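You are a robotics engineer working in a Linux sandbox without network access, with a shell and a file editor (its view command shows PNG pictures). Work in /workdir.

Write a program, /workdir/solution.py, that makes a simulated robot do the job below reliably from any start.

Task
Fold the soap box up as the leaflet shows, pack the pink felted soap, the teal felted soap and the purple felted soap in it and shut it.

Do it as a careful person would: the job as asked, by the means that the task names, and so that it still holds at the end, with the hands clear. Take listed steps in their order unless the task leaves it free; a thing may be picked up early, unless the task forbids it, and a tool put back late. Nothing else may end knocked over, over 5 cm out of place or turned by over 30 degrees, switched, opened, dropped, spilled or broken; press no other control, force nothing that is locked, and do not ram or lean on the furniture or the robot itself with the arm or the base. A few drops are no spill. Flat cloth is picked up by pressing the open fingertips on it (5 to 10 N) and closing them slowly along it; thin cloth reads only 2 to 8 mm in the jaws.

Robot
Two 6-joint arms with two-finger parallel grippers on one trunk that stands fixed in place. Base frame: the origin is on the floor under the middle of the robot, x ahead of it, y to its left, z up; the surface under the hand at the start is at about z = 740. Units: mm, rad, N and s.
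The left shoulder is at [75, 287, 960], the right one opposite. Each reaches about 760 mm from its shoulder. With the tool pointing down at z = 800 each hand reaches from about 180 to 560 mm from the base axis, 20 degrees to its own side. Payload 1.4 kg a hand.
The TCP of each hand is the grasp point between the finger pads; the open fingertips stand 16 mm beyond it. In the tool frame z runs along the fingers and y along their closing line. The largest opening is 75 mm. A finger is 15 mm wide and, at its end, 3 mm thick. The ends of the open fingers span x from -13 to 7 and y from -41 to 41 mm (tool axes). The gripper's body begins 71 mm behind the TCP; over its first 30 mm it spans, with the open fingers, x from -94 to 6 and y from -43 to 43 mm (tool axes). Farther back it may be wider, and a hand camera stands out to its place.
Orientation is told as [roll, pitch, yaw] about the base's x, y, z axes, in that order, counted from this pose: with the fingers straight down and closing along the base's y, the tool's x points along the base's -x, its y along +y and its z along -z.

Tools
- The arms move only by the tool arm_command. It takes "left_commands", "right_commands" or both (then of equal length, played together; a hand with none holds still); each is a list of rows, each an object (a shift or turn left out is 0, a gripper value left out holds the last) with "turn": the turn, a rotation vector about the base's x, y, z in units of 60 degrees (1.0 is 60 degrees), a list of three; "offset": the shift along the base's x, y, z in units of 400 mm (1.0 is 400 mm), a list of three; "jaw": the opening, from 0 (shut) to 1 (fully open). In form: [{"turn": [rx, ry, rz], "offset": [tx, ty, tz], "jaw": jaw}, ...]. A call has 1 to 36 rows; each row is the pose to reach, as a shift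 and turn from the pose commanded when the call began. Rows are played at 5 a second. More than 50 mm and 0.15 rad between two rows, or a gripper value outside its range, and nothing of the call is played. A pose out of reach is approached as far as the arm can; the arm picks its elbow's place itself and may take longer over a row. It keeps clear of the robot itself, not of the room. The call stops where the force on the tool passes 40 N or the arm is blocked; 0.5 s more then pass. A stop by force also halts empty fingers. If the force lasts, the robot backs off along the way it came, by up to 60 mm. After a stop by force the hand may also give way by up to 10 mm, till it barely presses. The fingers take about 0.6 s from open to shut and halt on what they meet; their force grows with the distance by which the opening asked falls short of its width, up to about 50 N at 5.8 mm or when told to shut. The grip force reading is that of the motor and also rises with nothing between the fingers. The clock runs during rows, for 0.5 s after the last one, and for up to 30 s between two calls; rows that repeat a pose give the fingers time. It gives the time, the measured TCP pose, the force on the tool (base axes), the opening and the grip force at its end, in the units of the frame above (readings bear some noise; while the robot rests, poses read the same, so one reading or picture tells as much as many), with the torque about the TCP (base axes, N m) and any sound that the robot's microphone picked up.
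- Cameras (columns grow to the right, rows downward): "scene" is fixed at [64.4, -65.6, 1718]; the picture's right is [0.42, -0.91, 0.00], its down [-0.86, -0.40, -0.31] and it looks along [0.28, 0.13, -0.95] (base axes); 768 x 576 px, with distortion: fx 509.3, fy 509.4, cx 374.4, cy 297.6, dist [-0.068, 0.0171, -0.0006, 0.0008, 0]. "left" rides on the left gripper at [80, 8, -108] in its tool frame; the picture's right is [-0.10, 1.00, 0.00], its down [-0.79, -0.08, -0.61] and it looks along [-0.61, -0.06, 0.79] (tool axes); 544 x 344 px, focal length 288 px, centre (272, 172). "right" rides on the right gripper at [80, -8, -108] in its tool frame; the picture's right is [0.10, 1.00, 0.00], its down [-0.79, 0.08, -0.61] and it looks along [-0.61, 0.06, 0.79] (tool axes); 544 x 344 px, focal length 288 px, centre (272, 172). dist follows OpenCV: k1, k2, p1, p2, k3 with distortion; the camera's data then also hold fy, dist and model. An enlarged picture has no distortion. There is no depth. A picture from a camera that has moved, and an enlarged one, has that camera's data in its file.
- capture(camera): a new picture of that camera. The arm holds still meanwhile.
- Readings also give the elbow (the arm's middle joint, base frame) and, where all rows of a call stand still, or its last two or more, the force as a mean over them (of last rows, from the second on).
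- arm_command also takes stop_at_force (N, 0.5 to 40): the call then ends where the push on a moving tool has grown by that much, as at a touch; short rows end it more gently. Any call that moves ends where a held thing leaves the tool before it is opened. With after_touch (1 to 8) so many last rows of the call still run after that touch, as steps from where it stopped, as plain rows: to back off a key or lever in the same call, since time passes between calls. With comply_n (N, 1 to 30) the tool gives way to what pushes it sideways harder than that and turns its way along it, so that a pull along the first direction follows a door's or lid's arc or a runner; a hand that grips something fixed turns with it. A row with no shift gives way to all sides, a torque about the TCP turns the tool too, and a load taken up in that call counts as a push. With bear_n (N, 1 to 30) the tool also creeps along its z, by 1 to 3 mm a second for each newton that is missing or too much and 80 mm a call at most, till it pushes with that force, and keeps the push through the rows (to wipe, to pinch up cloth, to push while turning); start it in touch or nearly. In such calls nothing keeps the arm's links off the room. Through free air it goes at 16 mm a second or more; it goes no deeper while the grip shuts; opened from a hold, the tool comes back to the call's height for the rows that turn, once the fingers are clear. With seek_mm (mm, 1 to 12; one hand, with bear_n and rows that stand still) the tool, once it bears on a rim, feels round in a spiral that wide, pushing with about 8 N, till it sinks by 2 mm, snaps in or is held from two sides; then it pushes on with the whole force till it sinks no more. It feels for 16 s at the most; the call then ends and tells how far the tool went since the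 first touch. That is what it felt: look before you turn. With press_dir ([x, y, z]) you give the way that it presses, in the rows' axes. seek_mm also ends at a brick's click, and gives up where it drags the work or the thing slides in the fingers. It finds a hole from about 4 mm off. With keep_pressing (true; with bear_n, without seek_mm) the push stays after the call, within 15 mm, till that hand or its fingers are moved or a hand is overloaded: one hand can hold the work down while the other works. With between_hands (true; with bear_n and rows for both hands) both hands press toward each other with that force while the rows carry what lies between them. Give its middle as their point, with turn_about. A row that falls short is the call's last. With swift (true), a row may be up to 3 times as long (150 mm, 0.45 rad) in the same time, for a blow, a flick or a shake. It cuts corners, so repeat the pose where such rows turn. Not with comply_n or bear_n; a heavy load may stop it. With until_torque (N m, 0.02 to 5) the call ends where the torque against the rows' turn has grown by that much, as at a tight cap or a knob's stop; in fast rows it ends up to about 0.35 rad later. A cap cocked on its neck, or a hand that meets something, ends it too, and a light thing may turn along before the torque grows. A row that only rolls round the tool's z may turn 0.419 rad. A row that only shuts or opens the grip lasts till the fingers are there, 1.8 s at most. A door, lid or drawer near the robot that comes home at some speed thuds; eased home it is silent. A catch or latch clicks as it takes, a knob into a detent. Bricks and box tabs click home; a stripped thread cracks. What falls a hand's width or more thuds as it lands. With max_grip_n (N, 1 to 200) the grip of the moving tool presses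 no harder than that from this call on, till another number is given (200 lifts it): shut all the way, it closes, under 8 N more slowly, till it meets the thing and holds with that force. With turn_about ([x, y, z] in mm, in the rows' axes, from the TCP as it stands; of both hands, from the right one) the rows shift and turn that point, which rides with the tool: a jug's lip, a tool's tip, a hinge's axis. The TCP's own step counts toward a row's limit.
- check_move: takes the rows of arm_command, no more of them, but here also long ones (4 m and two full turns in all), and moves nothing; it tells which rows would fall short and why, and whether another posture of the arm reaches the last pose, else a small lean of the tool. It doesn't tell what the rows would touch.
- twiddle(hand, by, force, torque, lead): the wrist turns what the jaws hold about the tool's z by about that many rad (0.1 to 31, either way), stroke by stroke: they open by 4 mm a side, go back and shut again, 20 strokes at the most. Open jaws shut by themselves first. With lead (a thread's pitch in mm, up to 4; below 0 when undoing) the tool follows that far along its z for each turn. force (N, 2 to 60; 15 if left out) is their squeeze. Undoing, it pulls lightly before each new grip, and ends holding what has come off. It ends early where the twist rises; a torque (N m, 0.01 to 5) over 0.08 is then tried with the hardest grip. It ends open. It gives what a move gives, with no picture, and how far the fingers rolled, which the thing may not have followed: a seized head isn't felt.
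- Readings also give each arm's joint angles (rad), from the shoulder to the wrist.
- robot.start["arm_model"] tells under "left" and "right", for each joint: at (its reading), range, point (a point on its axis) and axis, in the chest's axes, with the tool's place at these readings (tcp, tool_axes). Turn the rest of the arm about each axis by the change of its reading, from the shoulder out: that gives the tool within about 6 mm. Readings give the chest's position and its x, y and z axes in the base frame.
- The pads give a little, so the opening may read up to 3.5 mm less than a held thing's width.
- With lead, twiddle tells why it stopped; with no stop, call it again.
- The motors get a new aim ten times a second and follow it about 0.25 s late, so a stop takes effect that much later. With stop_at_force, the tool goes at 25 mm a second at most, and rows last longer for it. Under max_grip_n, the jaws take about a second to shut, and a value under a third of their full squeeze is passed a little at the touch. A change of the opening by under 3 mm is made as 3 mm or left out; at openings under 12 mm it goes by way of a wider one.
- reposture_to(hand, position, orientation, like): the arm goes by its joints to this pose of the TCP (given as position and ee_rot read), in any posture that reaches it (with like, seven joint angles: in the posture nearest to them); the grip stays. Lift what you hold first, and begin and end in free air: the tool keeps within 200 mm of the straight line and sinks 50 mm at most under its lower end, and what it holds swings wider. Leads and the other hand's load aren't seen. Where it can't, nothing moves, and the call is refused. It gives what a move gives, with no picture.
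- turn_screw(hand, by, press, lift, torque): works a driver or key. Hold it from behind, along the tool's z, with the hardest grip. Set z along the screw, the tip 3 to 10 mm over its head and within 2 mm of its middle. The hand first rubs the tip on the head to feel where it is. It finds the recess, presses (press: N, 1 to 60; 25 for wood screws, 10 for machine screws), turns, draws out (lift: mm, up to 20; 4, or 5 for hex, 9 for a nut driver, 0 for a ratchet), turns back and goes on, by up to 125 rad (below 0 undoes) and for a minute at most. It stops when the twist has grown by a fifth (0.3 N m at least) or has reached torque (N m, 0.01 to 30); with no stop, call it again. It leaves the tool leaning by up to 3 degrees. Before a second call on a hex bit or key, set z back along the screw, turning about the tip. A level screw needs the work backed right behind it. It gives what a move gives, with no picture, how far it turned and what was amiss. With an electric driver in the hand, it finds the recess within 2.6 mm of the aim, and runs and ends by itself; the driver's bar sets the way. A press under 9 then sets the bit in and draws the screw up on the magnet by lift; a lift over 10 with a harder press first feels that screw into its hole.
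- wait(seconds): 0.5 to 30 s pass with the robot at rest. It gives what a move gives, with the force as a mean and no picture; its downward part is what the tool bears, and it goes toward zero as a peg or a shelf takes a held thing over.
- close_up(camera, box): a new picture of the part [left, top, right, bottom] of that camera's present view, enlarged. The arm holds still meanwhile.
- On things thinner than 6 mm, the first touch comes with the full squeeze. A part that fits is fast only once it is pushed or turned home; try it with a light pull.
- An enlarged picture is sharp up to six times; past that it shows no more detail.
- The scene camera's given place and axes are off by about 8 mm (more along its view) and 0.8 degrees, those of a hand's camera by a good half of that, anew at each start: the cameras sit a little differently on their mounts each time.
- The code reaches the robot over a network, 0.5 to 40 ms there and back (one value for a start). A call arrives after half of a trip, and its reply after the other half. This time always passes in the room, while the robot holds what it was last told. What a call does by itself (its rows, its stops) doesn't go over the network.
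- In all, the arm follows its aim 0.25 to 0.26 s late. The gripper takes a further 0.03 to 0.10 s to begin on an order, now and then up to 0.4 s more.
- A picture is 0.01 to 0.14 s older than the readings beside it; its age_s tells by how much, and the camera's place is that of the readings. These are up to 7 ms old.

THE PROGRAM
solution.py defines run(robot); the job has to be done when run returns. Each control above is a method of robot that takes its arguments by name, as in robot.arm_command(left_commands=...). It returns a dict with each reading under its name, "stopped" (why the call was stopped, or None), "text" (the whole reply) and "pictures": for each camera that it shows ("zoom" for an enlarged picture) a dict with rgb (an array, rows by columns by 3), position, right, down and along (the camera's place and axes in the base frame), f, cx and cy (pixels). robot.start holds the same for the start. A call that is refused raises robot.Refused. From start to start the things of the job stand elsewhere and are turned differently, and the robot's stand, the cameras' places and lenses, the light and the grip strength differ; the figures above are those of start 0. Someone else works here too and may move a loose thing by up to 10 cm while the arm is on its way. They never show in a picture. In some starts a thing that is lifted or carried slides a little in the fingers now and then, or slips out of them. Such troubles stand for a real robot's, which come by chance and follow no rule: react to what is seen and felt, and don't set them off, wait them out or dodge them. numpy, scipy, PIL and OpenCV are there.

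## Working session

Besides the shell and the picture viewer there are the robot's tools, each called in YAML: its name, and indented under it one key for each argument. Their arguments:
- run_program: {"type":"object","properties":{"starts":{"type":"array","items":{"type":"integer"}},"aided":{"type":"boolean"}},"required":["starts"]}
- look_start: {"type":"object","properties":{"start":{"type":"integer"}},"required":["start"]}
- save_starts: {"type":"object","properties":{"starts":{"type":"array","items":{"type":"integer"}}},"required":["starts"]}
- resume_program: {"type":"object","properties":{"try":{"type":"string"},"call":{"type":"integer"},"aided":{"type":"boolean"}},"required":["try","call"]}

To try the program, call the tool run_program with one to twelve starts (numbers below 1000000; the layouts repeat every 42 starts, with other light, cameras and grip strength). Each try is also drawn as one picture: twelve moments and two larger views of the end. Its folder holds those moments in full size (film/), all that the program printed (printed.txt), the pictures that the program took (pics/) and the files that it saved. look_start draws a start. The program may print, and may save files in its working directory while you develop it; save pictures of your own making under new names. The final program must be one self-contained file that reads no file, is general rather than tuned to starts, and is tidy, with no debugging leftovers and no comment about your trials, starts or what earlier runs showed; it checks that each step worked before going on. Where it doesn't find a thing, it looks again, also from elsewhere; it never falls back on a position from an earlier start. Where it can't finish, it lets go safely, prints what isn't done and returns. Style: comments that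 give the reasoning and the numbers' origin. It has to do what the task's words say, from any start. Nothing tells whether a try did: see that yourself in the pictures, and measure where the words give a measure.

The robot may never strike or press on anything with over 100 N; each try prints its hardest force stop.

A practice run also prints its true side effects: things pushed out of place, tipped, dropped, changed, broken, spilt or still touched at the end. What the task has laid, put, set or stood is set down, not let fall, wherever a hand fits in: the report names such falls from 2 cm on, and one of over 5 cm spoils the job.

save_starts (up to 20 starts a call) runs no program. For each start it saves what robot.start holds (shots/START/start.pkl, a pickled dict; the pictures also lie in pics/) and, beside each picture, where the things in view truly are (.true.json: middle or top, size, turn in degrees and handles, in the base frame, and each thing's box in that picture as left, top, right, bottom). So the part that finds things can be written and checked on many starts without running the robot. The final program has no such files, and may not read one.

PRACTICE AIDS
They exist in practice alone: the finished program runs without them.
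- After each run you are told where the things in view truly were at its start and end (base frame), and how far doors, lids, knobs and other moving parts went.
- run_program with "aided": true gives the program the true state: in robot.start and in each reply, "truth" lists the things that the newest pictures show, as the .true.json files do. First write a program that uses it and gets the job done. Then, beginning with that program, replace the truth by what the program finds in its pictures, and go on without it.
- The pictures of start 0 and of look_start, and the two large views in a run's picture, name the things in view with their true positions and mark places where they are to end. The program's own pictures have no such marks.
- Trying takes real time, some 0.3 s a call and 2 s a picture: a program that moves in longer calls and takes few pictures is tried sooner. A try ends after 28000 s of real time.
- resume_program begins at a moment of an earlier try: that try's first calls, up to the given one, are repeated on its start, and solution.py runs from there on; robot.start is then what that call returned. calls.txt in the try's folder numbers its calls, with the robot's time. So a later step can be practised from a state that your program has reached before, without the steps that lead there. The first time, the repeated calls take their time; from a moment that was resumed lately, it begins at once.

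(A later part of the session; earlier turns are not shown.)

run_program:
  starts: [473,432,463,469,447,431,434,435,436,437,439,440]
  aided: true

```text
start 473: the program ran to its end; ended at 2061 s after 1074 calls; force stops 0; side effects: none; picture: runs/114_start473/film.png
truly, at the start (base frame, mm): soap box middle [545.0, 94.0, 741.0], turned 29.0 degrees; pink felted soap middle [507.0, -360.0, 755.0], turned 11.0 degrees; soap box inside top [544.0, 96.0, 743.0], turned 29.0 degrees; teal felted soap middle [492.0, -277.0, 755.0], turned 11.0 degrees; purple felted soap middle [476.0, -193.0, 755.0], turned 11.0 degrees; soap box left back ear middle [396.0, 137.0, 741.0], turned to 0.0 degrees (shut 90.0, open 0.0); soap box left side middle [449.0, 41.0, 741.0], turned to 0.0 degrees (shut 90.0, open 0.0); soap box left lid wing middle [352.0, 237.0, 741.0], turned to 0.0 degrees (shut 90.0, open 0.0); soap box left front ear middle [503.0, -57.0, 741.0], turned to -0.0 degrees (shut 90.0, open 0.0); soap box back wall middle [492.0, 191.0, 741.0], turned to -0.0 degrees (shut 90.0, open 0.0); soap box lid middle [441.0, 283.0, 741.0], turned to 0.0 degrees (shut 90.0, open 0.0); soap box front wall middle [598.0, -2.0, 741.0], turned to -0.0 degrees (shut 90.0, open 0.0); soap box wall top middle [611.0, -26.0, 741.0], turned to -0.0 degrees (shut 90.0, open 0.0); soap tray middle [492.0, -277.0, 746.0], turned 11.0 degrees; soap box lid flap middle [393.0, 371.0, 741.0], turned to 0.0 degrees (shut 90.0, open 0.0); soap box inner wall middle [624.0, -49.0, 741.0], turned to 0.0 degrees (shut 90.0, open 0.0)
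truly, at the end (base frame, mm): soap box middle [410.0, 136.0, 741.0], turned -3.0 degrees; pink felted soap middle [373.0, 105.0, 754.0], turned 85.0 degrees; soap box inside top [410.0, 138.0, 743.0], turned -3.0 degrees; teal felted soap middle [441.0, 104.0, 754.0], turned 87.0 degrees; purple felted soap middle [410.0, 179.0, 754.0], turned -4.0 degrees; soap tray middle [492.0, -277.0, 746.0], turned 11.0 degrees
truly, parts that move: soap box left back ear turns from 90 (shut) to 0 (open) degrees: 0 at the start, -11.5 to 166.9 on the way, 98.1 at the end; soap box left side turns from 90 (shut) to 0 (open) degrees: 0 at the start, 0 to 140 on the way, 89.2 at the end; soap box left lid wing turns from 90 (shut) to 0 (open) degrees: 0 at the start, -19.9 to 118.1 on the way, -17.5 at the end; soap box left front ear turns from 90 (shut) to 0 (open) degrees: -0 at the start, -11.5 to 141.5 on the way, 89.6 at the end; soap box back wall turns from 90 (shut) to 0 (open) degrees: -0 at the start, -0.7 to 90.8 on the way, 87.2 at the end; soap box lid turns from 90 (shut) to 0 (open) degrees: 0 at the start, -2.7 to 92.7 on the way, 91.1 at the end; soap box front wall turns from 90 (shut) to 0 (open) degrees: -0 at the start, -0.1 to 91.8 on the way, 89.4 at the end; soap box wall top turns from 90 (shut) to 0 (open) degrees: -0 at the start, -0 to 94.7 on the way, 91.7 at the end

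start 432: the program ran to its end; ended at 2232 s after 1184 calls; force stops 0; side effects: none; picture: runs/114_start432/film.png
truly, at the start (base frame, mm): soap box middle [430.0, 87.0, 741.0], turned 3.0 degrees; pink felted soap middle [366.0, -332.0, 755.0], turned 0.0 degrees; soap box inside top [430.0, 89.0, 743.0], turned 3.0 degrees; teal felted soap middle [365.0, -247.0, 755.0], turned 0.0 degrees; purple felted soap middle [365.0, -162.0, 755.0], turned 0.0 degrees; soap box left side middle [320.0, 81.0, 741.0], turned to 0.0 degrees (shut 90.0, open 0.0); soap tray middle [365.0, -247.0, 746.0], turned 0.0 degrees; soap box left back ear middle [315.0, 191.0, 741.0], turned to 0.0 degrees (shut 90.0, open 0.0); soap box left front ear middle [327.0, -31.0, 741.0], turned to -0.0 degrees (shut 90.0, open 0.0); soap box back wall middle [424.0, 197.0, 741.0], turned to -0.0 degrees (shut 90.0, open 0.0); soap box front wall middle [436.0, -23.0, 741.0], turned to -0.0 degrees (shut 90.0, open 0.0); soap box inner wall middle [439.0, -76.0, 741.0], turned to 0.0 degrees (shut 90.0, open 0.0); soap box wall top middle [438.0, -50.0, 741.0], turned to -0.0 degrees (shut 90.0, open 0.0); soap box right side middle [540.0, 93.0, 741.0], turned to 0.0 degrees (shut 90.0, open 0.0); soap box left lid wing middle [318.0, 300.0, 741.0], turned to 0.0 degrees (shut 90.0, open 0.0); soap box lid middle [419.0, 302.0, 741.0], turned to 0.0 degrees (shut 90.0, open 0.0)
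truly, at the end (base frame, mm): soap box middle [372.0, 108.0, 741.0], turned -5.0 degrees; pink felted soap middle [376.0, 150.0, 754.0], turned -3.0 degrees; soap box inside top [372.0, 109.0, 743.0], turned -5.0 degrees; soap box left back ear middle [318.0, 195.0, 765.0], turned to 90.2 degrees (shut 90.0, open 0.0); soap tray middle [365.0, -247.0, 746.0], turned 0.0 degrees; soap box back wall middle [379.0, 195.0, 765.0], turned to 88.0 degrees (shut 90.0, open 0.0); soap box left lid wing middle [292.0, 118.0, 767.0], turned to 96.1 degrees (shut 90.0, open 0.0); soap box left side middle [285.0, 115.0, 765.0], turned to 89.6 degrees (shut 90.0, open 0.0); soap box right back ear middle [438.0, 186.0, 765.0], turned to 90.4 degrees (shut 90.0, open 0.0); soap box lid middle [372.0, 114.0, 785.0], turned to 94.3 degrees (shut 90.0, open 0.0)
truly, parts that move: soap box left side turns from 90 (shut) to 0 (open) degrees: 0 at the start, 0 to 138.3 on the way, 89.6 at the end; soap box left back ear turns from 90 (shut) to 0 (open) degrees: 0 at the start, -7.9 to 157.2 on the way, 90.2 at the end; soap box left front ear turns from 90 (shut) to 0 (open) degrees: -0 at the start, -8 to 162.1 on the way, 89.6 at the end; soap box back wall turns from 90 (shut) to 0 (open) degrees: -0 at the start, -0.2 to 90.8 on the way, 88 at the end; soap box front wall turns from 90 (shut) to 0 (open) degrees: -0 at the start, -3.4 to 92.4 on the way, 89.4 at the end; soap box inner wall turns from 90 (shut) to 0 (open) degrees: 0 at the start, -0.3 to 123.2 on the way, 89.4 at the end; soap box wall top turns from 90 (shut) to 0 (open) degrees: -0 at the start, -0.1 to 91.1 on the way, 89.8 at the end; soap box right side turns from 90 (shut) to 0 (open) degrees: 0 at the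 start, -0.1 to 135.8 on the way, 89.6 at the end

start 463: the program ran to its end; ended at 2033 s after 1087 calls; force stops 0; side effects: none; picture: runs/114_start463/film.png
truly, at the start (base frame, mm): soap box middle [519.0, 224.0, 741.0], turned 12.0 degrees; pink felted soap middle [481.0, -103.0, 755.0], turned -173.0 degrees; soap box inside top [518.0, 225.0, 743.0], turned 12.0 degrees; teal felted soap middle [492.0, -188.0, 755.0], turned -173.0 degrees; purple felted soap middle [503.0, -272.0, 755.0], turned -173.0 degrees; soap box left side middle [411.0, 200.0, 741.0], turned to 0.0 degrees (shut 90.0, open 0.0); soap box left front ear middle [435.0, 90.0, 741.0], turned to -0.0 degrees (shut 90.0, open 0.0); soap box left back ear middle [388.0, 307.0, 741.0], turned to 0.0 degrees (shut 90.0, open 0.0); soap box front wall middle [542.0, 116.0, 741.0], turned to -0.0 degrees (shut 90.0, open 0.0); soap box wall top middle [548.0, 90.0, 741.0], turned to -0.0 degrees (shut 90.0, open 0.0); soap box back wall middle [495.0, 331.0, 741.0], turned to -0.0 degrees (shut 90.0, open 0.0); soap box inner wall middle [554.0, 64.0, 741.0], turned to 0.0 degrees (shut 90.0, open 0.0); soap box left lid wing middle [374.0, 416.0, 741.0], turned to 0.0 degrees (shut 90.0, open 0.0); soap box right side middle [626.0, 247.0, 741.0], turned to 0.0 degrees (shut 90.0, open 0.0); soap box lid middle [473.0, 434.0, 741.0], turned to 0.0 degrees (shut 90.0, open 0.0); soap box right front ear middle [650.0, 137.0, 741.0], turned to -0.0 degrees (shut 90.0, open 0.0)
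truly, at the end (base frame, mm): soap box middle [451.0, 129.0, 741.0], turned -5.0 degrees; pink felted soap middle [411.0, 108.0, 754.0], turned -96.0 degrees; soap box inside top [451.0, 131.0, 743.0], turned -5.0 degrees; purple felted soap middle [459.0, 171.0, 754.0], turned 172.0 degrees; soap box left back ear middle [398.0, 216.0, 765.0], turned to 92.7 degrees (shut 90.0, open 0.0); soap box back wall middle [459.0, 216.0, 765.0], turned to 87.7 degrees (shut 90.0, open 0.0); soap box left lid wing middle [372.0, 140.0, 769.0], turned to 97.6 degrees (shut 90.0, open 0.0); soap box left side middle [365.0, 137.0, 765.0], turned to 89.5 degrees (shut 90.0, open 0.0)
truly, parts that move: soap box left side turns from 90 (shut) to 0 (open) degrees: 0 at the start, 0 to 141.1 on the way, 89.5 at the end; soap box left front ear turns from 90 (shut) to 0 (open) degrees: -0 at the start, -13.7 to 146 on the way, 89.6 at the end; soap box left back ear turns from 90 (shut) to 0 (open) degrees: 0 at the start, -13.7 to 164.6 on the way, 92.7 at the end; soap box front wall turns from 90 (shut) to 0 (open) degrees: -0 at the start, -0.1 to 91.4 on the way, 89.5 at the end; soap box wall top turns from 90 (shut) to 0 (open) degrees: -0 at the start, -0 to 79.9 on the way, 78.1 at the end; soap box back wall turns from 90 (shut) to 0 (open) degrees: -0 at the start, -0.5 to 90.7 on the way, 87.7 at the end; soap box inner wall turns from 90 (shut) to 0 (open) degrees: 0 at the start, -0.2 to 126.5 on the way, 100.8 at the end; soap box left lid wing turns from 90 (shut) to 0 (open) degrees: 0 at the start, 0 to 164.2 on the way, 97.6 at the end

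start 469: the program ran to its end; ended at 2161 s after 1166 calls; force stops 1, the hardest at 40 N; side effects: none; picture: runs/114_start469/film.png
truly, at the start (base frame, mm): soap box middle [487.0, 129.0, 741.0], turned 32.0 degrees; pink felted soap middle [469.0, -190.0, 755.0], turned -84.0 degrees; soap box inside top [486.0, 131.0, 743.0], turned 32.0 degrees; teal felted soap middle [554.0, -181.0, 755.0], turned -84.0 degrees; purple felted soap middle [638.0, -172.0, 755.0], turned -84.0 degrees; soap box left back ear middle [336.0, 164.0, 741.0], turned to 0.0 degrees (shut 90.0, open 0.0); soap box left side middle [394.0, 71.0, 741.0], turned to 0.0 degrees (shut 90.0, open 0.0); soap box left front ear middle [453.0, -24.0, 741.0], turned to -0.0 degrees (shut 90.0, open 0.0); soap tray middle [554.0, -181.0, 746.0], turned -84.0 degrees; soap box left lid wing middle [286.0, 261.0, 741.0], turned to 0.0 degrees (shut 90.0, open 0.0); soap box back wall middle [428.0, 223.0, 741.0], turned to -0.0 degrees (shut 90.0, open 0.0); soap box lid middle [373.0, 312.0, 741.0], turned to -0.0 degrees (shut 90.0, open 0.0); soap box inner wall middle [574.0, -9.0, 741.0], turned to 0.0 degrees (shut 90.0, open 0.0); soap box wall top middle [560.0, 13.0, 741.0], turned to -0.0 degrees (shut 90.0, open 0.0); soap box front wall middle [546.0, 36.0, 741.0], turned to -0.0 degrees (shut 90.0, open 0.0); soap box lid flap middle [319.0, 397.0, 741.0], turned to 0.0 degrees (shut 90.0, open 0.0)
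truly, at the end (base frame, mm): soap box middle [411.0, 123.0, 741.0], turned -4.0 degrees; pink felted soap middle [415.0, 166.0, 754.0], turned 176.0 degrees; soap box inside top [411.0, 125.0, 743.0], turned -4.0 degrees; purple felted soap middle [373.0, 96.0, 754.0], turned -94.0 degrees
truly, parts that move: soap box left back ear turns from 90 (shut) to 0 (open) degrees: 0 at the start, -24.9 to 169.2 on the way, 90.3 at the end; soap box left side turns from 90 (shut) to 0 (open) degrees: 0 at the start, 0 to 145 on the way, 89.5 at the end; soap box left front ear turns from 90 (shut) to 0 (open) degrees: -0 at the start, -25 to 145.8 on the way, 89.6 at the end; soap box left lid wing turns from 90 (shut) to 0 (open) degrees: 0 at the start, 0 to 157.8 on the way, 93.7 at the end; soap box back wall turns from 90 (shut) to 0 (open) degrees: -0 at the start, -0.6 to 90.7 on the way, 89.1 at the end; soap box lid turns from 90 (shut) to 0 (open) degrees: -0 at the start, -2.5 to 93.2 on the way, 93.2 at the end; soap box inner wall turns from 90 (shut) to 0 (open) degrees: 0 at the start, 0 to 124.8 on the way, 88.4 at the end; soap box wall top turns from 90 (shut) to 0 (open) degrees: -0 at the start, -0 to 91.9 on the way, 90.7 at the end

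start 447: the program ran to its end; ended at 2226 s after 1126 calls; force stops 1, the hardest at 40 N; side effects: teal felted soap was let fall 4 cm into its place; picture: runs/114_start447/film.png
truly, at the start (base frame, mm): soap box middle [475.0, 64.0, 741.0], turned 13.0 degrees; pink felted soap middle [642.0, -252.0, 755.0], turned 89.0 degrees; soap box inside top [475.0, 66.0, 743.0], turned 13.0 degrees; teal felted soap middle [557.0, -249.0, 755.0], turned 89.0 degrees; purple felted soap middle [472.0, -247.0, 755.0], turned 89.0 degrees; soap box left side middle [368.0, 40.0, 741.0], turned to 0.0 degrees (shut 90.0, open 0.0); soap box left back ear middle [344.0, 147.0, 741.0], turned to 0.0 degrees (shut 90.0, open 0.0); soap box left front ear middle [392.0, -69.0, 741.0], turned to -0.0 degrees (shut 90.0, open 0.0); soap tray middle [557.0, -249.0, 746.0], turned 89.0 degrees; soap box inner wall middle [511.0, -95.0, 741.0], turned to 0.0 degrees (shut 90.0, open 0.0); soap box back wall middle [451.0, 172.0, 741.0], turned to -0.0 degrees (shut 90.0, open 0.0); soap box front wall middle [499.0, -43.0, 741.0], turned to -0.0 degrees (shut 90.0, open 0.0); soap box left lid wing middle [330.0, 256.0, 741.0], turned to 0.0 degrees (shut 90.0, open 0.0); soap box wall top middle [505.0, -69.0, 741.0], turned to -0.0 degrees (shut 90.0, open 0.0); soap box lid middle [428.0, 274.0, 741.0], turned to -0.0 degrees (shut 90.0, open 0.0); soap box right side middle [583.0, 88.0, 741.0], turned to 0.0 degrees (shut 90.0, open 0.0)
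truly, at the end (base frame, mm): soap box middle [404.0, 144.0, 741.0], turned 1.0 degrees; pink felted soap middle [370.0, 112.0, 754.0], turned 91.0 degrees; soap box inside top [404.0, 146.0, 743.0], turned 1.0 degrees; teal felted soap middle [441.0, 123.0, 754.0], turned 93.0 degrees; purple felted soap middle [399.0, 182.0, 754.0], turned 5.0 degrees
truly, parts that move: soap box left side turns from 90 (shut) to 0 (open) degrees: 0 at the start, 0 to 140 on the way, 89.4 at the end; soap box left back ear turns from 90 (shut) to 0 (open) degrees: 0 at the start, -11.4 to 164.9 on the way, 91 at the end; soap box left front ear turns from 90 (shut) to 0 (open) degrees: -0 at the start, -11.5 to 141.9 on the way, 89.6 at the end; soap box inner wall turns from 90 (shut) to 0 (open) degrees: 0 at the start, -0.1 to 124 on the way, 88.9 at the end; soap box back wall turns from 90 (shut) to 0 (open) degrees: -0 at the start, -0.6 to 90.3 on the way, 90.3 at the end; soap box front wall turns from 90 (shut) to 0 (open) degrees: -0 at the start, -0.1 to 92.2 on the way, 89.4 at the end; soap box left lid wing turns from 90 (shut) to 0 (open) degrees: 0 at the start, 0 to 143.9 on the way, 87.7 at the end; soap box wall top turns from 90 (shut) to 0 (open) degrees: -0 at the start, -0 to 91.8 on the way, 90.3 at the end

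start 431: the program ran to its end; ended at 3577 s after 1899 calls; force stops 0; side effects: none; picture: runs/114_start431/film.png
truly, at the start (base frame, mm): soap box middle [545.0, 94.0, 741.0], turned 29.0 degrees; pink felted soap middle [507.0, -360.0, 755.0], turned 11.0 degrees; soap box inside top [544.0, 96.0, 743.0], turned 29.0 degrees; teal felted soap middle [492.0, -277.0, 755.0], turned 11.0 degrees; purple felted soap middle [476.0, -193.0, 755.0], turned 11.0 degrees; soap box left back ear middle [396.0, 137.0, 741.0], turned to 0.0 degrees (shut 90.0, open 0.0); soap box left side middle [449.0, 41.0, 741.0], turned to 0.0 degrees (shut 90.0, open 0.0); soap box left lid wing middle [352.0, 237.0, 741.0], turned to 0.0 degrees (shut 90.0, open 0.0); soap box back wall middle [492.0, 191.0, 741.0], turned to -0.0 degrees (shut 90.0, open 0.0); soap box left front ear middle [503.0, -57.0, 741.0], turned to -0.0 degrees (shut 90.0, open 0.0); soap box lid middle [441.0, 283.0, 741.0], turned to 0.0 degrees (shut 90.0, open 0.0); soap tray middle [492.0, -277.0, 746.0], turned 11.0 degrees; soap box front wall middle [598.0, -2.0, 741.0], turned to -0.0 degrees (shut 90.0, open 0.0); soap box lid flap middle [393.0, 371.0, 741.0], turned to 0.0 degrees (shut 90.0, open 0.0); soap box wall top middle [611.0, -26.0, 741.0], turned to -0.0 degrees (shut 90.0, open 0.0); soap box right back ear middle [589.0, 243.0, 741.0], turned to 0.0 degrees (shut 90.0, open 0.0)
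truly, at the end (base frame, mm): soap box middle [419.0, 134.0, 741.0], turned -3.0 degrees; soap box inside top [419.0, 136.0, 743.0], turned -3.0 degrees; purple felted soap middle [418.0, 177.0, 754.0], turned 177.0 degrees; soap box left back ear middle [364.0, 220.0, 765.0], turned to 90.4 degrees (shut 90.0, open 0.0); soap box back wall middle [424.0, 222.0, 765.0], turned to 87.5 degrees (shut 90.0, open 0.0); soap tray middle [492.0, -277.0, 746.0], turned 11.0 degrees; soap box left lid wing middle [341.0, 143.0, 770.0], turned to 100.2 degrees (shut 90.0, open 0.0); soap box left side middle [332.0, 139.0, 765.0], turned to 89.4 degrees (shut 90.0, open 0.0)
truly, parts that move: soap box left back ear turns from 90 (shut) to 0 (open) degrees: 0 at the start, -11.7 to 165.5 on the way, 90.4 at the end; soap box left side turns from 90 (shut) to 0 (open) degrees: 0 at the start, 0 to 140.1 on the way, 89.4 at the end; soap box left lid wing turns from 90 (shut) to 0 (open) degrees: 0 at the start, 0 to 168.6 on the way, 100.2 at the end; soap box back wall turns from 90 (shut) to 0 (open) degrees: -0 at the start, -1.3 to 90.6 on the way, 87.5 at the end; soap box left front ear turns from 90 (shut) to 0 (open) degrees: -0 at the start, -11.8 to 145.6 on the way, 89.6 at the end; soap box lid turns from 90 (shut) to 0 (open) degrees: 0 at the start, -3 to 92.9 on the way, 92.9 at the end; soap box front wall turns from 90 (shut) to 0 (open) degrees: -0 at the start, -1 to 91.5 on the way, 89.4 at the end; soap box lid flap turns from 90 (shut) to 0 (open) degrees: 0 at the start, 0 to 128.4 on the way, 86.7 at the end

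start 434: the program ran to its end; ended at 2223 s after 1230 calls; force stops 1, the hardest at 40 N; side effects: none; picture: runs/114_start434/film.png
truly, at the start (base frame, mm): soap box middle [487.0, 94.0, 741.0], turned -12.0 degrees; pink felted soap middle [407.0, -402.0, 755.0], turned 6.0 degrees; soap box inside top [488.0, 96.0, 743.0], turned -12.0 degrees; teal felted soap middle [398.0, -317.0, 755.0], turned 6.0 degrees; purple felted soap middle [390.0, -232.0, 755.0], turned 6.0 degrees; soap tray middle [398.0, -317.0, 746.0], turned 6.0 degrees; soap box left front ear middle [356.0, 8.0, 741.0], turned to -0.0 degrees (shut 90.0, open 0.0); soap box left side middle [380.0, 118.0, 741.0], turned to 0.0 degrees (shut 90.0, open 0.0); soap box front wall middle [463.0, -14.0, 741.0], turned to -0.0 degrees (shut 90.0, open 0.0); soap box wall top middle [458.0, -40.0, 741.0], turned to -0.0 degrees (shut 90.0, open 0.0); soap box inner wall middle [452.0, -66.0, 741.0], turned to 0.0 degrees (shut 90.0, open 0.0); soap box left back ear middle [404.0, 225.0, 741.0], turned to 0.0 degrees (shut 90.0, open 0.0); soap box back wall middle [511.0, 202.0, 741.0], turned to -0.0 degrees (shut 90.0, open 0.0); soap box right front ear middle [570.0, -39.0, 741.0], turned to -0.0 degrees (shut 90.0, open 0.0); soap box right side middle [595.0, 70.0, 741.0], turned to 0.0 degrees (shut 90.0, open 0.0); soap box left lid wing middle [436.0, 329.0, 741.0], turned to 0.0 degrees (shut 90.0, open 0.0)
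truly, at the end (base frame, mm): soap box middle [394.0, 114.0, 741.0], turned -2.0 degrees; soap tray middle [398.0, -317.0, 746.0], turned 6.0 degrees
truly, parts that move: soap box left front ear turns from 90 (shut) to 0 (open) degrees: -0 at the start, -26.4 to 141.6 on the way, 89.6 at the end; soap box left side turns from 90 (shut) to 0 (open) degrees: 0 at the start, 0 to 145.6 on the way, 89.4 at the end; soap box front wall turns from 90 (shut) to 0 (open) degrees: -0 at the start, -0.1 to 91.1 on the way, 89.4 at the end; soap box wall top turns from 90 (shut) to 0 (open) degrees: -0 at the start, -6.8 to 90.6 on the way, 89 at the end; soap box inner wall turns from 90 (shut) to 0 (open) degrees: 0 at the start, 0 to 133.7 on the way, 90.1 at the end; soap box left back ear turns from 90 (shut) to 0 (open) degrees: 0 at the start, -26.4 to 160.5 on the way, 90 at the end; soap box back wall turns from 90 (shut) to 0 (open) degrees: -0 at the start, -0.7 to 90.5 on the way, 90.5 at the end; soap box right front ear turns from 90 (shut) to 0 (open) degrees: -0 at the start, -8.4 to 138.5 on the way, 89.6 at the end

start 435: the program ran to its end; ended at 1996 s after 1066 calls; force stops 0; side effects: none; picture: runs/114_start435/film.png
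truly, at the start (base frame, mm): soap box middle [345.0, 225.0, 741.0], turned -24.0 degrees; pink felted soap middle [300.0, -65.0, 755.0], turned -90.0 degrees; soap box inside top [346.0, 227.0, 743.0], turned -24.0 degrees; teal felted soap middle [385.0, -65.0, 755.0], turned -90.0 degrees; purple felted soap middle [470.0, -65.0, 755.0], turned -90.0 degrees; soap box left side middle [245.0, 269.0, 741.0], turned to 0.0 degrees (shut 90.0, open 0.0); soap box front wall middle [301.0, 124.0, 741.0], turned to -0.0 degrees (shut 90.0, open 0.0); soap box back wall middle [390.0, 326.0, 741.0], turned to -0.0 degrees (shut 90.0, open 0.0); soap box left front ear middle [199.0, 166.0, 741.0], turned to -0.0 degrees (shut 90.0, open 0.0); soap box wall top middle [290.0, 99.0, 741.0], turned to -0.0 degrees (shut 90.0, open 0.0); soap box left back ear middle [289.0, 370.0, 741.0], turned to 0.0 degrees (shut 90.0, open 0.0); soap box right side middle [446.0, 181.0, 741.0], turned to 0.0 degrees (shut 90.0, open 0.0); napkin basket middle [570.0, -360.0, 765.0], turned -90.0 degrees; soap box inner wall middle [280.0, 75.0, 741.0], turned to 0.0 degrees (shut 90.0, open 0.0); soap box right front ear middle [401.0, 78.0, 741.0], turned to -0.0 degrees (shut 90.0, open 0.0); soap box right back ear middle [490.0, 281.0, 741.0], turned to 0.0 degrees (shut 90.0, open 0.0)
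truly, at the end (base frame, mm): soap box middle [393.0, 133.0, 741.0], turned 1.0 degrees; pink felted soap middle [390.0, 177.0, 754.0], turned 2.0 degrees; soap box inside top [393.0, 135.0, 743.0], turned 1.0 degrees; teal felted soap middle [428.0, 101.0, 754.0], turned -89.0 degrees; purple felted soap middle [358.0, 100.0, 754.0], turned -88.0 degrees; soap box left back ear middle [331.0, 215.0, 765.0], turned to 90.0 degrees (shut 90.0, open 0.0); soap box back wall middle [391.0, 220.0, 765.0], turned to 90.5 degrees (shut 90.0, open 0.0); soap box left lid wing middle [310.0, 134.0, 767.0], turned to 87.7 degrees (shut 90.0, open 0.0); soap box right back ear middle [451.0, 218.0, 765.0], turned to 90.0 degrees (shut 90.0, open 0.0); soap box left side middle [306.0, 131.0, 765.0], turned to 89.4 degrees (shut 90.0, open 0.0); soap box lid middle [392.0, 138.0, 785.0], turned to 91.8 degrees (shut 90.0, open 0.0)
truly, parts that move: soap box left side turns from 90 (shut) to 0 (open) degrees: 0 at the start, 0 to 140.3 on the way, 89.4 at the end; soap box front wall turns from 90 (shut) to 0 (open) degrees: -0 at the start, -0.1 to 91 on the way, 89.4 at the end; soap box back wall turns from 90 (shut) to 0 (open) degrees: -0 at the start, -0.9 to 90.8 on the way, 90.5 at the end; soap box left front ear turns from 90 (shut) to 0 (open) degrees: -0 at the start, -12.1 to 145.9 on the way, 89.6 at the end; soap box wall top turns from 90 (shut) to 0 (open) degrees: -0 at the start, -0 to 92.4 on the way, 90.7 at the end; soap box left back ear turns from 90 (shut) to 0 (open) degrees: 0 at the start, -12.1 to 166.8 on the way, 90 at the end; soap box right side turns from 90 (shut) to 0 (open) degrees: 0 at the start, 0 to 141.4 on the way, 89.4 at the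 end; soap box inner wall turns from 90 (shut) to 0 (open) degrees: 0 at the start, -1.3 to 125.1 on the way, 88.5 at the end

start 436: the program ran to its end; ended at 2104 s after 1137 calls; force stops 3, the hardest at 40 N; side effects: none; picture: runs/114_start436/film.png
truly, at the start (base frame, mm): soap box middle [538.0, 225.0, 741.0], turned 16.0 degrees; pink felted soap middle [462.0, -111.0, 755.0], turned -96.0 degrees; soap box inside top [538.0, 227.0, 743.0], turned 16.0 degrees; teal felted soap middle [547.0, -120.0, 755.0], turned -96.0 degrees; purple felted soap middle [631.0, -129.0, 755.0], turned -96.0 degrees; soap box left side middle [432.0, 194.0, 741.0], turned to 0.0 degrees (shut 90.0, open 0.0); soap box left back ear middle [402.0, 300.0, 741.0], turned to 0.0 degrees (shut 90.0, open 0.0); soap box left front ear middle [464.0, 86.0, 741.0], turned to -0.0 degrees (shut 90.0, open 0.0); soap box left lid wing middle [381.0, 407.0, 741.0], turned to 0.0 degrees (shut 90.0, open 0.0); soap box back wall middle [507.0, 331.0, 741.0], turned to -0.0 degrees (shut 90.0, open 0.0); soap box front wall middle [569.0, 119.0, 741.0], turned to -0.0 degrees (shut 90.0, open 0.0); napkin basket middle [670.0, -410.0, 765.0], turned -90.0 degrees; soap box wall top middle [576.0, 93.0, 741.0], turned to -0.0 degrees (shut 90.0, open 0.0); soap box inner wall middle [584.0, 68.0, 741.0], turned to 0.0 degrees (shut 90.0, open 0.0); soap box lid middle [478.0, 432.0, 741.0], turned to 0.0 degrees (shut 90.0, open 0.0)
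truly, at the end (base frame, mm): soap box middle [390.0, 145.0, 741.0], turned 0.0 degrees; pink felted soap middle [388.0, 187.0, 754.0], turned 1.0 degrees; soap box inside top [390.0, 147.0, 743.0], turned 0.0 degrees; teal felted soap middle [424.0, 115.0, 754.0], turned -91.0 degrees; purple felted soap middle [353.0, 116.0, 754.0], turned -91.0 degrees; soap box left back ear middle [329.0, 228.0, 765.0], turned to 90.5 degrees (shut 90.0, open 0.0); soap box back wall middle [389.0, 233.0, 765.0], turned to 88.4 degrees (shut 90.0, open 0.0); soap box left lid wing middle [309.0, 149.0, 767.0], turned to 95.6 degrees (shut 90.0, open 0.0); soap box left side middle [303.0, 145.0, 765.0], turned to 89.6 degrees (shut 90.0, open 0.0); soap box right back ear middle [449.0, 229.0, 765.0], turned to 90.6 degrees (shut 90.0, open 0.0); soap box lid middle [390.0, 152.0, 785.0], turned to 93.9 degrees (shut 90.0, open 0.0)
truly, parts that move: soap box left side turns from 90 (shut) to 0 (open) degrees: 0 at the start, 0 to 146.4 on the way, 89.6 at the end; soap box left back ear turns from 90 (shut) to 0 (open) degrees: 0 at the start, -27.9 to 165.1 on the way, 90.5 at the end; soap box left front ear turns from 90 (shut) to 0 (open) degrees: -0 at the start, -27.9 to 140.5 on the way, 89.6 at the end; soap box left lid wing turns from 90 (shut) to 0 (open) degrees: 0 at the start, 0 to 160.6 on the way, 95.6 at the end; soap box back wall turns from 90 (shut) to 0 (open) degrees: -0 at the start, -0.5 to 90.7 on the way, 88.4 at the end; soap box front wall turns from 90 (shut) to 0 (open) degrees: -0 at the start, -0.1 to 90.9 on the way, 89.4 at the end; soap box wall top turns from 90 (shut) to 0 (open) degrees: -0 at the start, -0 to 92.3 on the way, 90.7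 at the end; soap box inner wall turns from 90 (shut) to 0 (open) degrees: 0 at the start, 0 to 124.1 on the way, 88.5 at the end

start 437: the program ran to its end; ended at 2111 s after 1167 calls; force stops 0; side effects: none; picture: runs/114_start437/film.png
truly, at the start (base frame, mm): soap box middle [477.0, 161.0, 741.0], turned 7.0 degrees; pink felted soap middle [679.0, -150.0, 755.0], turned 87.0 degrees; soap box inside top [476.0, 162.0, 743.0], turned 7.0 degrees; teal felted soap middle [594.0, -145.0, 755.0], turned 87.0 degrees; purple felted soap middle [509.0, -140.0, 755.0], turned 87.0 degrees; soap box left side middle [367.0, 147.0, 741.0], turned to 0.0 degrees (shut 90.0, open 0.0); soap box left front ear middle [382.0, 35.0, 741.0], turned to -0.0 degrees (shut 90.0, open 0.0); soap box left back ear middle [354.0, 256.0, 741.0], turned to 0.0 degrees (shut 90.0, open 0.0); soap box front wall middle [490.0, 51.0, 741.0], turned to -0.0 degrees (shut 90.0, open 0.0); soap box wall top middle [494.0, 25.0, 741.0], turned to -0.0 degrees (shut 90.0, open 0.0); soap box back wall middle [463.0, 270.0, 741.0], turned to -0.0 degrees (shut 90.0, open 0.0); soap box inner wall middle [497.0, -2.0, 741.0], turned to 0.0 degrees (shut 90.0, open 0.0); soap box left lid wing middle [350.0, 365.0, 741.0], turned to 0.0 degrees (shut 90.0, open 0.0); soap tray middle [594.0, -145.0, 746.0], turned 87.0 degrees; soap box right side middle [586.0, 174.0, 741.0], turned to 0.0 degrees (shut 90.0, open 0.0); soap box lid middle [450.0, 374.0, 741.0], turned to 0.0 degrees (shut 90.0, open 0.0)
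truly, at the end (base frame, mm): soap box middle [376.0, 132.0, 741.0], turned -3.0 degrees; soap box inside top [376.0, 134.0, 743.0], turned -3.0 degrees; soap box left back ear middle [320.0, 218.0, 765.0], turned to 90.0 degrees (shut 90.0, open 0.0); soap box back wall middle [380.0, 220.0, 765.0], turned to 87.4 degrees (shut 90.0, open 0.0); soap box left lid wing middle [296.0, 140.0, 769.0], turned to 93.3 degrees (shut 90.0, open 0.0); soap box left side middle [290.0, 136.0, 765.0], turned to 89.5 degrees (shut 90.0, open 0.0); soap box right back ear middle [440.0, 213.0, 765.0], turned to 90.0 degrees (shut 90.0, open 0.0)
truly, parts that move: soap box left side turns from 90 (shut) to 0 (open) degrees: 0 at the start, 0 to 140.4 on the way, 89.5 at the end; soap box left front ear turns from 90 (shut) to 0 (open) degrees: -0 at the start, -12.4 to 144.5 on the way, 89.6 at the end; soap box left back ear turns from 90 (shut) to 0 (open) degrees: 0 at the start, -12.3 to 164 on the way, 90 at the end; soap box front wall turns from 90 (shut) to 0 (open) degrees: -0 at the start, -0.1 to 91.8 on the way, 89.4 at the end; soap box wall top turns from 90 (shut) to 0 (open) degrees: -0 at the start, -0 to 94.9 on the way, 93.1 at the end; soap box back wall turns from 90 (shut) to 0 (open) degrees: -0 at the start, -0.4 to 90.7 on the way, 87.4 at the end; soap box inner wall turns from 90 (shut) to 0 (open) degrees: 0 at the start, 0 to 124.2 on the way, 86 at the end; soap box left lid wing turns from 90 (shut) to 0 (open) degrees: 0 at the start, 0 to 156.9 on the way, 93.3 at the end

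start 439: the program ran to its end; ended at 2122 s after 1141 calls; force stops 0; side effects: none; picture: runs/114_start439/film.png
truly, at the start (base frame, mm): soap box middle [413.0, 176.0, 741.0], turned -7.0 degrees; pink felted soap middle [439.0, -92.0, 755.0], turned 161.0 degrees; soap box inside top [413.0, 178.0, 743.0], turned -7.0 degrees; teal felted soap middle [411.0, -172.0, 755.0], turned 161.0 degrees; purple felted soap middle [383.0, -252.0, 755.0], turned 161.0 degrees; soap box left side middle [304.0, 191.0, 741.0], turned to 0.0 degrees (shut 90.0, open 0.0); soap box left front ear middle [289.0, 79.0, 741.0], turned to -0.0 degrees (shut 90.0, open 0.0); soap tray middle [411.0, -172.0, 746.0], turned 161.0 degrees; soap box front wall middle [399.0, 67.0, 741.0], turned to -0.0 degrees (shut 90.0, open 0.0); soap box wall top middle [395.0, 40.0, 741.0], turned to -0.0 degrees (shut 90.0, open 0.0); soap box inner wall middle [392.0, 14.0, 741.0], turned to 0.0 degrees (shut 90.0, open 0.0); soap box left back ear middle [318.0, 299.0, 741.0], turned to 0.0 degrees (shut 90.0, open 0.0); soap box back wall middle [427.0, 286.0, 741.0], turned to -0.0 degrees (shut 90.0, open 0.0); soap box right side middle [522.0, 162.0, 741.0], turned to 0.0 degrees (shut 90.0, open 0.0); soap box right front ear middle [508.0, 51.0, 741.0], turned to -0.0 degrees (shut 90.0, open 0.0); soap box right back ear middle [536.0, 271.0, 741.0], turned to 0.0 degrees (shut 90.0, open 0.0)
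truly, at the end (base frame, mm): soap box middle [388.0, 189.0, 741.0], turned -4.0 degrees; soap box inside top [388.0, 190.0, 743.0], turned -4.0 degrees; purple felted soap middle [390.0, 230.0, 754.0], turned 176.0 degrees; soap box left back ear middle [333.0, 275.0, 765.0], turned to 89.9 degrees (shut 90.0, open 0.0); soap box back wall middle [394.0, 276.0, 765.0], turned to 87.9 degrees (shut 90.0, open 0.0); soap box left lid wing middle [308.0, 198.0, 767.0], turned to 95.8 degrees (shut 90.0, open 0.0); soap box left side middle [302.0, 194.0, 765.0], turned to 89.6 degrees (shut 90.0, open 0.0)
truly, parts that move: soap box left side turns from 90 (shut) to 0 (open) degrees: 0 at the start, 0 to 141.1 on the way, 89.6 at the end; soap box left front ear turns from 90 (shut) to 0 (open) degrees: -0 at the start, -13.8 to 141.6 on the way, 89.6 at the end; soap box front wall turns from 90 (shut) to 0 (open) degrees: -0 at the start, -0.1 to 91.5 on the way, 89.4 at the end; soap box wall top turns from 90 (shut) to 0 (open) degrees: -0 at the start, -1 to 93.2 on the way, 91.5 at the end; soap box inner wall turns from 90 (shut) to 0 (open) degrees: 0 at the start, -0.3 to 122.9 on the way, 87.6 at the end; soap box left back ear turns from 90 (shut) to 0 (open) degrees: 0 at the start, -13.8 to 162.6 on the way, 89.9 at the end; soap box back wall turns from 90 (shut) to 0 (open) degrees: -0 at the start, -0.9 to 90.7 on the way, 87.9 at the end; soap box right side turns from 90 (shut) to 0 (open) degrees: 0 at the start, 0 to 138.6 on the way, 89.6 at the end

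start 440: the program ran to its end; ended at 1961 s after 1055 calls; force stops 0; side effects: none; picture: runs/114_start440/film.png
truly, at the start (base frame, mm): soap box middle [387.0, 31.0, 741.0], turned 33.0 degrees; pink felted soap middle [250.0, -245.0, 755.0], turned -95.0 degrees; soap box inside top [386.0, 32.0, 743.0], turned 33.0 degrees; teal felted soap middle [335.0, -253.0, 755.0], turned -95.0 degrees; purple felted soap middle [419.0, -260.0, 755.0], turned -95.0 degrees; soap box left side middle [295.0, -29.0, 741.0], turned to 0.0 degrees (shut 90.0, open 0.0); soap box left back ear middle [235.0, 62.0, 741.0], turned to 0.0 degrees (shut 90.0, open 0.0); soap tray middle [335.0, -253.0, 746.0], turned -95.0 degrees; soap box back wall middle [327.0, 123.0, 741.0], turned to -0.0 degrees (shut 90.0, open 0.0); soap box left front ear middle [357.0, -123.0, 741.0], turned to -0.0 degrees (shut 90.0, open 0.0); soap box left lid wing middle [184.0, 159.0, 741.0], turned to 0.0 degrees (shut 90.0, open 0.0); soap box front wall middle [448.0, -61.0, 741.0], turned to -0.0 degrees (shut 90.0, open 0.0); soap box wall top middle [462.0, -84.0, 741.0], turned to -0.0 degrees (shut 90.0, open 0.0); soap box lid middle [269.0, 211.0, 741.0], turned to -0.0 degrees (shut 90.0, open 0.0); soap box inner wall middle [477.0, -106.0, 741.0], turned to 0.0 degrees (shut 90.0, open 0.0); soap box right side middle [479.0, 91.0, 741.0], turned to 0.0 degrees (shut 90.0, open 0.0)
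truly, at the end (base frame, mm): soap box middle [384.0, 120.0, 741.0], turned -2.0 degrees; soap box inside top [384.0, 122.0, 743.0], turned -2.0 degrees; soap tray middle [335.0, -253.0, 746.0], turned -95.0 degrees; soap box left back ear middle [326.0, 206.0, 765.0], turned to 89.5 degrees (shut 90.0, open 0.0); soap box back wall middle [387.0, 208.0, 765.0], turned to 88.4 degrees (shut 90.0, open 0.0); soap box left lid wing middle [302.0, 127.0, 767.0], turned to 92.3 degrees (shut 90.0, open 0.0); soap box left side middle [297.0, 124.0, 765.0], turned to 89.5 degrees (shut 90.0, open 0.0); soap box right back ear middle [447.0, 201.0, 765.0], turned to 89.6 degrees (shut 90.0, open 0.0)
truly, parts that move: soap box left side turns from 90 (shut) to 0 (open) degrees: 0 at the start, 0 to 141.3 on the way, 89.5 at the end; soap box left back ear turns from 90 (shut) to 0 (open) degrees: 0 at the start, -14.2 to 162.6 on the way, 89.5 at the end; soap box back wall turns from 90 (shut) to 0 (open) degrees: -0 at the start, -1.1 to 90.7 on the way, 88.4 at the end; soap box left front ear turns from 90 (shut) to 0 (open) degrees: -0 at the start, -14.2 to 142.9 on the way, 89.6 at the end; soap box left lid wing turns from 90 (shut) to 0 (open) degrees: 0 at the start, 0 to 155.6 on the way, 92.3 at the end; soap box front wall turns from 90 (shut) to 0 (open) degrees: -0 at the start, -0.2 to 91.2 on the way, 89.4 at the end; soap box wall top turns from 90 (shut) to 0 (open) degrees: -0 at the start, -0 to 93.4 on the way, 91.9 at the end; soap box lid turns from 90 (shut) to 0 (open) degrees: -0 at the start, -2.6 to 93.9 on the way, 93.9 at the end
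```

```bash
cd /workdir; for d in runs/114_*; do echo "$d: $(grep -c MISHAP $d/log.txt) $(grep 'GIVEUP\|DONE\|CRASH' $d/log.txt | head -2| tr '\n' ' ') | $(grep MISHAP $d/log.txt | cut -c8-50 | tr '\n' ';')"; done; echo; for s in 473 432; do sed -n '/^STEP 12/,$p' runs/114_start$s/log.txt | grep -v "feel\|KEEP" | cut -c1-165; echo; done
```

```text
runs/114_start431: 4 DONE t 3577.4  | 558 the top panel does not come off the tab;688 the top panel does not come off the tab;854 the top panel does not come off the tab;1031 the top panel does not come off the ta;
runs/114_start432: 1 DONE t 2231.6  | 1035 the wings have caught on the walls;
runs/114_start434: 2 DONE t 2222.7  | 66 a move was cut short;802 a move was cut short;
runs/114_start435: 0 DONE t 1995.7  | 
runs/114_start436: 3 DONE t 2103.8  | 67 a move was cut short;276 the fingers have jammed;301 a move was cut short;
runs/114_start437: 0 DONE t 2110.6  | 
runs/114_start439: 0 DONE t 2122.4  | 
runs/114_start440: 1 DONE t 1960.8  | 470 the fingers have missed the card;
runs/114_start447: 1 DONE t 2225.7  | 859 a move was cut short;
runs/114_start463: 1 DONE t 2032.6  | 724 a move was cut short;
runs/114_start469: 2 DONE t 2161.0  | 181 the near panel does not stay up;260 a move was cut short;
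runs/114_start473: 0 DONE t 2061.1  | 

STEP 12 shutting the lid
print 13.8 [ 16.2 -35. ]
plan the lid 20.2 left {'along': 0, 'flip': 1, 'lean': 0, 'roll': 35}
plan the flap 19.4 right {'along': 0, 'flip': -1, 'lean': 15, 'roll': 35}
1020   seen 413 133 -4 lid=61 !NW=54 0.84 | (409 132 -3) NW=27 back=91 lid=60 FBE=97
1032 stop [53.6 93.2] [-21.2  93.2] (409 132 -3) NW=15 lid=69 FBE=96
1035 in 5 [73.5 85.5] [24.2 80. ] (410 138 -3) NW=13 lid=72 flap=106 FBE=93
1037 down [68.7 71.9] [21.5 56.8] (410 138 -3) lid=80
1039 lower [66.  64.6] [19.6 46.4] (410 138 -3) lid=83
1042 home [68.9 50.7] [-6.  47.5] (410 136 -3) lid=90 flap=90
print 49.1 [ -2.4 -62.2]
plan the lid 55.6 left {'along': 0, 'flip': 1, 'lean': 0, 'roll': 35}
plan the flap 14.7 right {'along': 0, 'flip': -1, 'lean': 15, 'roll': 35}
1052 home [53.8 50.6] [-21.   50.3] (410 136 -3) NW=-19 back=89
print 48.9 [ -2.4 -62.2]
plan the lid 55.6 left {'along': 0, 'flip': 1, 'lean': 0, 'roll': 35}
plan the flap 12.8 right {'along': 0, 'flip': -1, 'lean': 15, 'roll': 35}
1060 home [54.8 50.3] [-20.   49.3] (410 136 -3) lid=92 flap=87
print 48.9 [ -1.3 -63.2]
plan the lid 55.6 left {'along': 0, 'flip': 1, 'lean': 0, 'roll': 35}
plan the flap 11.7 right {'along': 0, 'flip': -1, 'lean': 15, 'roll': 35}
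1068 home [55.3 50.1] [-19.5  49.3] (410 136 -3) back=87 inner=87
print 49.1 [ -1.4 -61.2]
1074 END (410 136 -3) 
DONE t 2061.1

STEP 12 shutting the lid
print 13.7 [ 11.6 -26. ]
plan the lid 20.2 left {'along': 0, 'flip': 1, 'lean': 0, 'roll': 35}
plan the flap 44.2 right {'along': 0, 'flip': -1, 'lean': 15, 'roll': 35}
1035   seen 374 102 -6 lid=42 !flap=64 0.72 | (374 103 -6) NBE=98 back=91 lid=42 flap=116
MISHAP 1035 the wings have caught on the walls
find_box 0.7 [396. 256.] -6.2 740.0 19.0
find_box 0.5 [376. 104.] -9.2 740.0 80.9
find_box 0.5 [372.  84.] -9.2 740.0 80.8
find_box 0.6 [372.  76.] -9.2 740.0 80.8
find_box 0.6 [372.  84.] -9.2 740.0 80.8
find_box 0.7 [376.  92.] -6.2 740.0 80.6
find_box 0.6 [392. 200.] -12.2 740.0 26.8
find_box 0.7 [376. 112.] -6.2 740.0 80.5
find_box 0.6 [404. 244.] -15.2 740.0 30.3
find_box 0.6 [408. 252.] -15.2 740.0 28.1
find_box 0.7 [408. 252.] -15.2 740.0 29.2
find_box 0.7 [400. 256.] -9.2 740.0 28.2
find_box 0.7 [396. 256.] -6.2 740.0 19.1
find_box 0.7 [396. 256.] -6.2 740.0 19.1
find_box 0.6 [396. 256.] -6.2 740.0 19.0
find_box 0.6 [396. 256.] -6.2 740.0 21.6
find_box 0.6 [396. 256.] -6.2 740.0 21.3
find_box 0.7 [396. 256.] -6.2 740.0 21.2
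find_box 0.7 [396. 256.] -6.2 740.0 21.8
find_box 0.7 [396. 256.] -6.2 740.0 21.4
find_box 0.7 [396. 256.] -6.2 740.0 21.6
1067   seen 374 103 -6 back=45 lid=22 flap=68  0.82 | (374 104 -6) NBE=92 back=45 lid=21 flap=68
print 14.0 [ 11.5 -32. ]
plan the lid 19.1 left [{'along': 0, 'flip': 1, 'lean': 0, 'roll': 35}, 12]
1077   seen 375 105 -6 back=1 lid=4 flap=91  0.79 | (372 105 -6) back=0 lid=4
plan the far wing 22.6 left {'along': 215, 'flip': 1, 'lean': 0, 'roll': 35}
1080   seen 374 102 -6  !flap=91 0.80 | (372 105 -6) 
1091 flat 160 [40.2  2.9] [19.8  9.7] (371 104 -5) lid=0 FW=151
1097   seen 372 103 -5 FW=90 !flap=91 0.81 | (371 104 -5) lid=4 FW=90
plan the near wing 21.8 left {'along': 215, 'flip': -1, 'lean': 0, 'roll': 35}
1100   seen 369 105 -5  !flap=91 0.79 | (371 104 -5) 
1110 flat 160 [38.6  4.5] [18.8 11.2] (371 104 -5) NW=161 lid=0
1116   seen 369 105 -5 NW=97 !flap=91 0.81 | (371 104 -5) NW=97 lid=4
plan the lid 18.3 left [{'along': 0, 'flip': 1, 'lean': 0, 'roll': 35}, [55, 6.875, 43.875]] {'tilt': 30, 'away': -90, 'spin': 90}
1119   seen 372 105 -5  !flap=91 0.78 | (371 104 -5) 
1140 lid up (372 106 -5) lid=18
1147   seen 373 106 -4 back=13 lid=6 flap=71  0.81 | (371 106 -5) back=10 lid=9
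plan the lid 20.1 left {'along': 0, 'flip': 1, 'lean': 0, 'roll': 35}
plan the flap 16.5 right {'along': 0, 'flip': -1, 'lean': 0, 'roll': 35}
1155   seen 372 103 -5 lid=67  0.78 | (371 106 -5) back=91 lid=65
1166 stop [52.3 90.5] [-22.8  90.3] (371 106 -5) lid=71
1169 in 4 [73.4 86.9] [23.2 81.3] (372 111 -4) NBE=90 back=86 lid=76 flap=91 FBE=90
1171 down [67.9 63.6] [19.7 48.5] (372 112 -4) lid=87 flap=93
1173 lower [66.2 63.4] [18.3 48.4] (372 112 -5) flap=90
1176 home [57.5 44.8] [-17.6  44.5] (372 108 -5) back=88 lid=94 flap=86
print 49.3 [ -3.7 -54.5]
1184 END (372 108 -5) 
DONE t 2231.6
```

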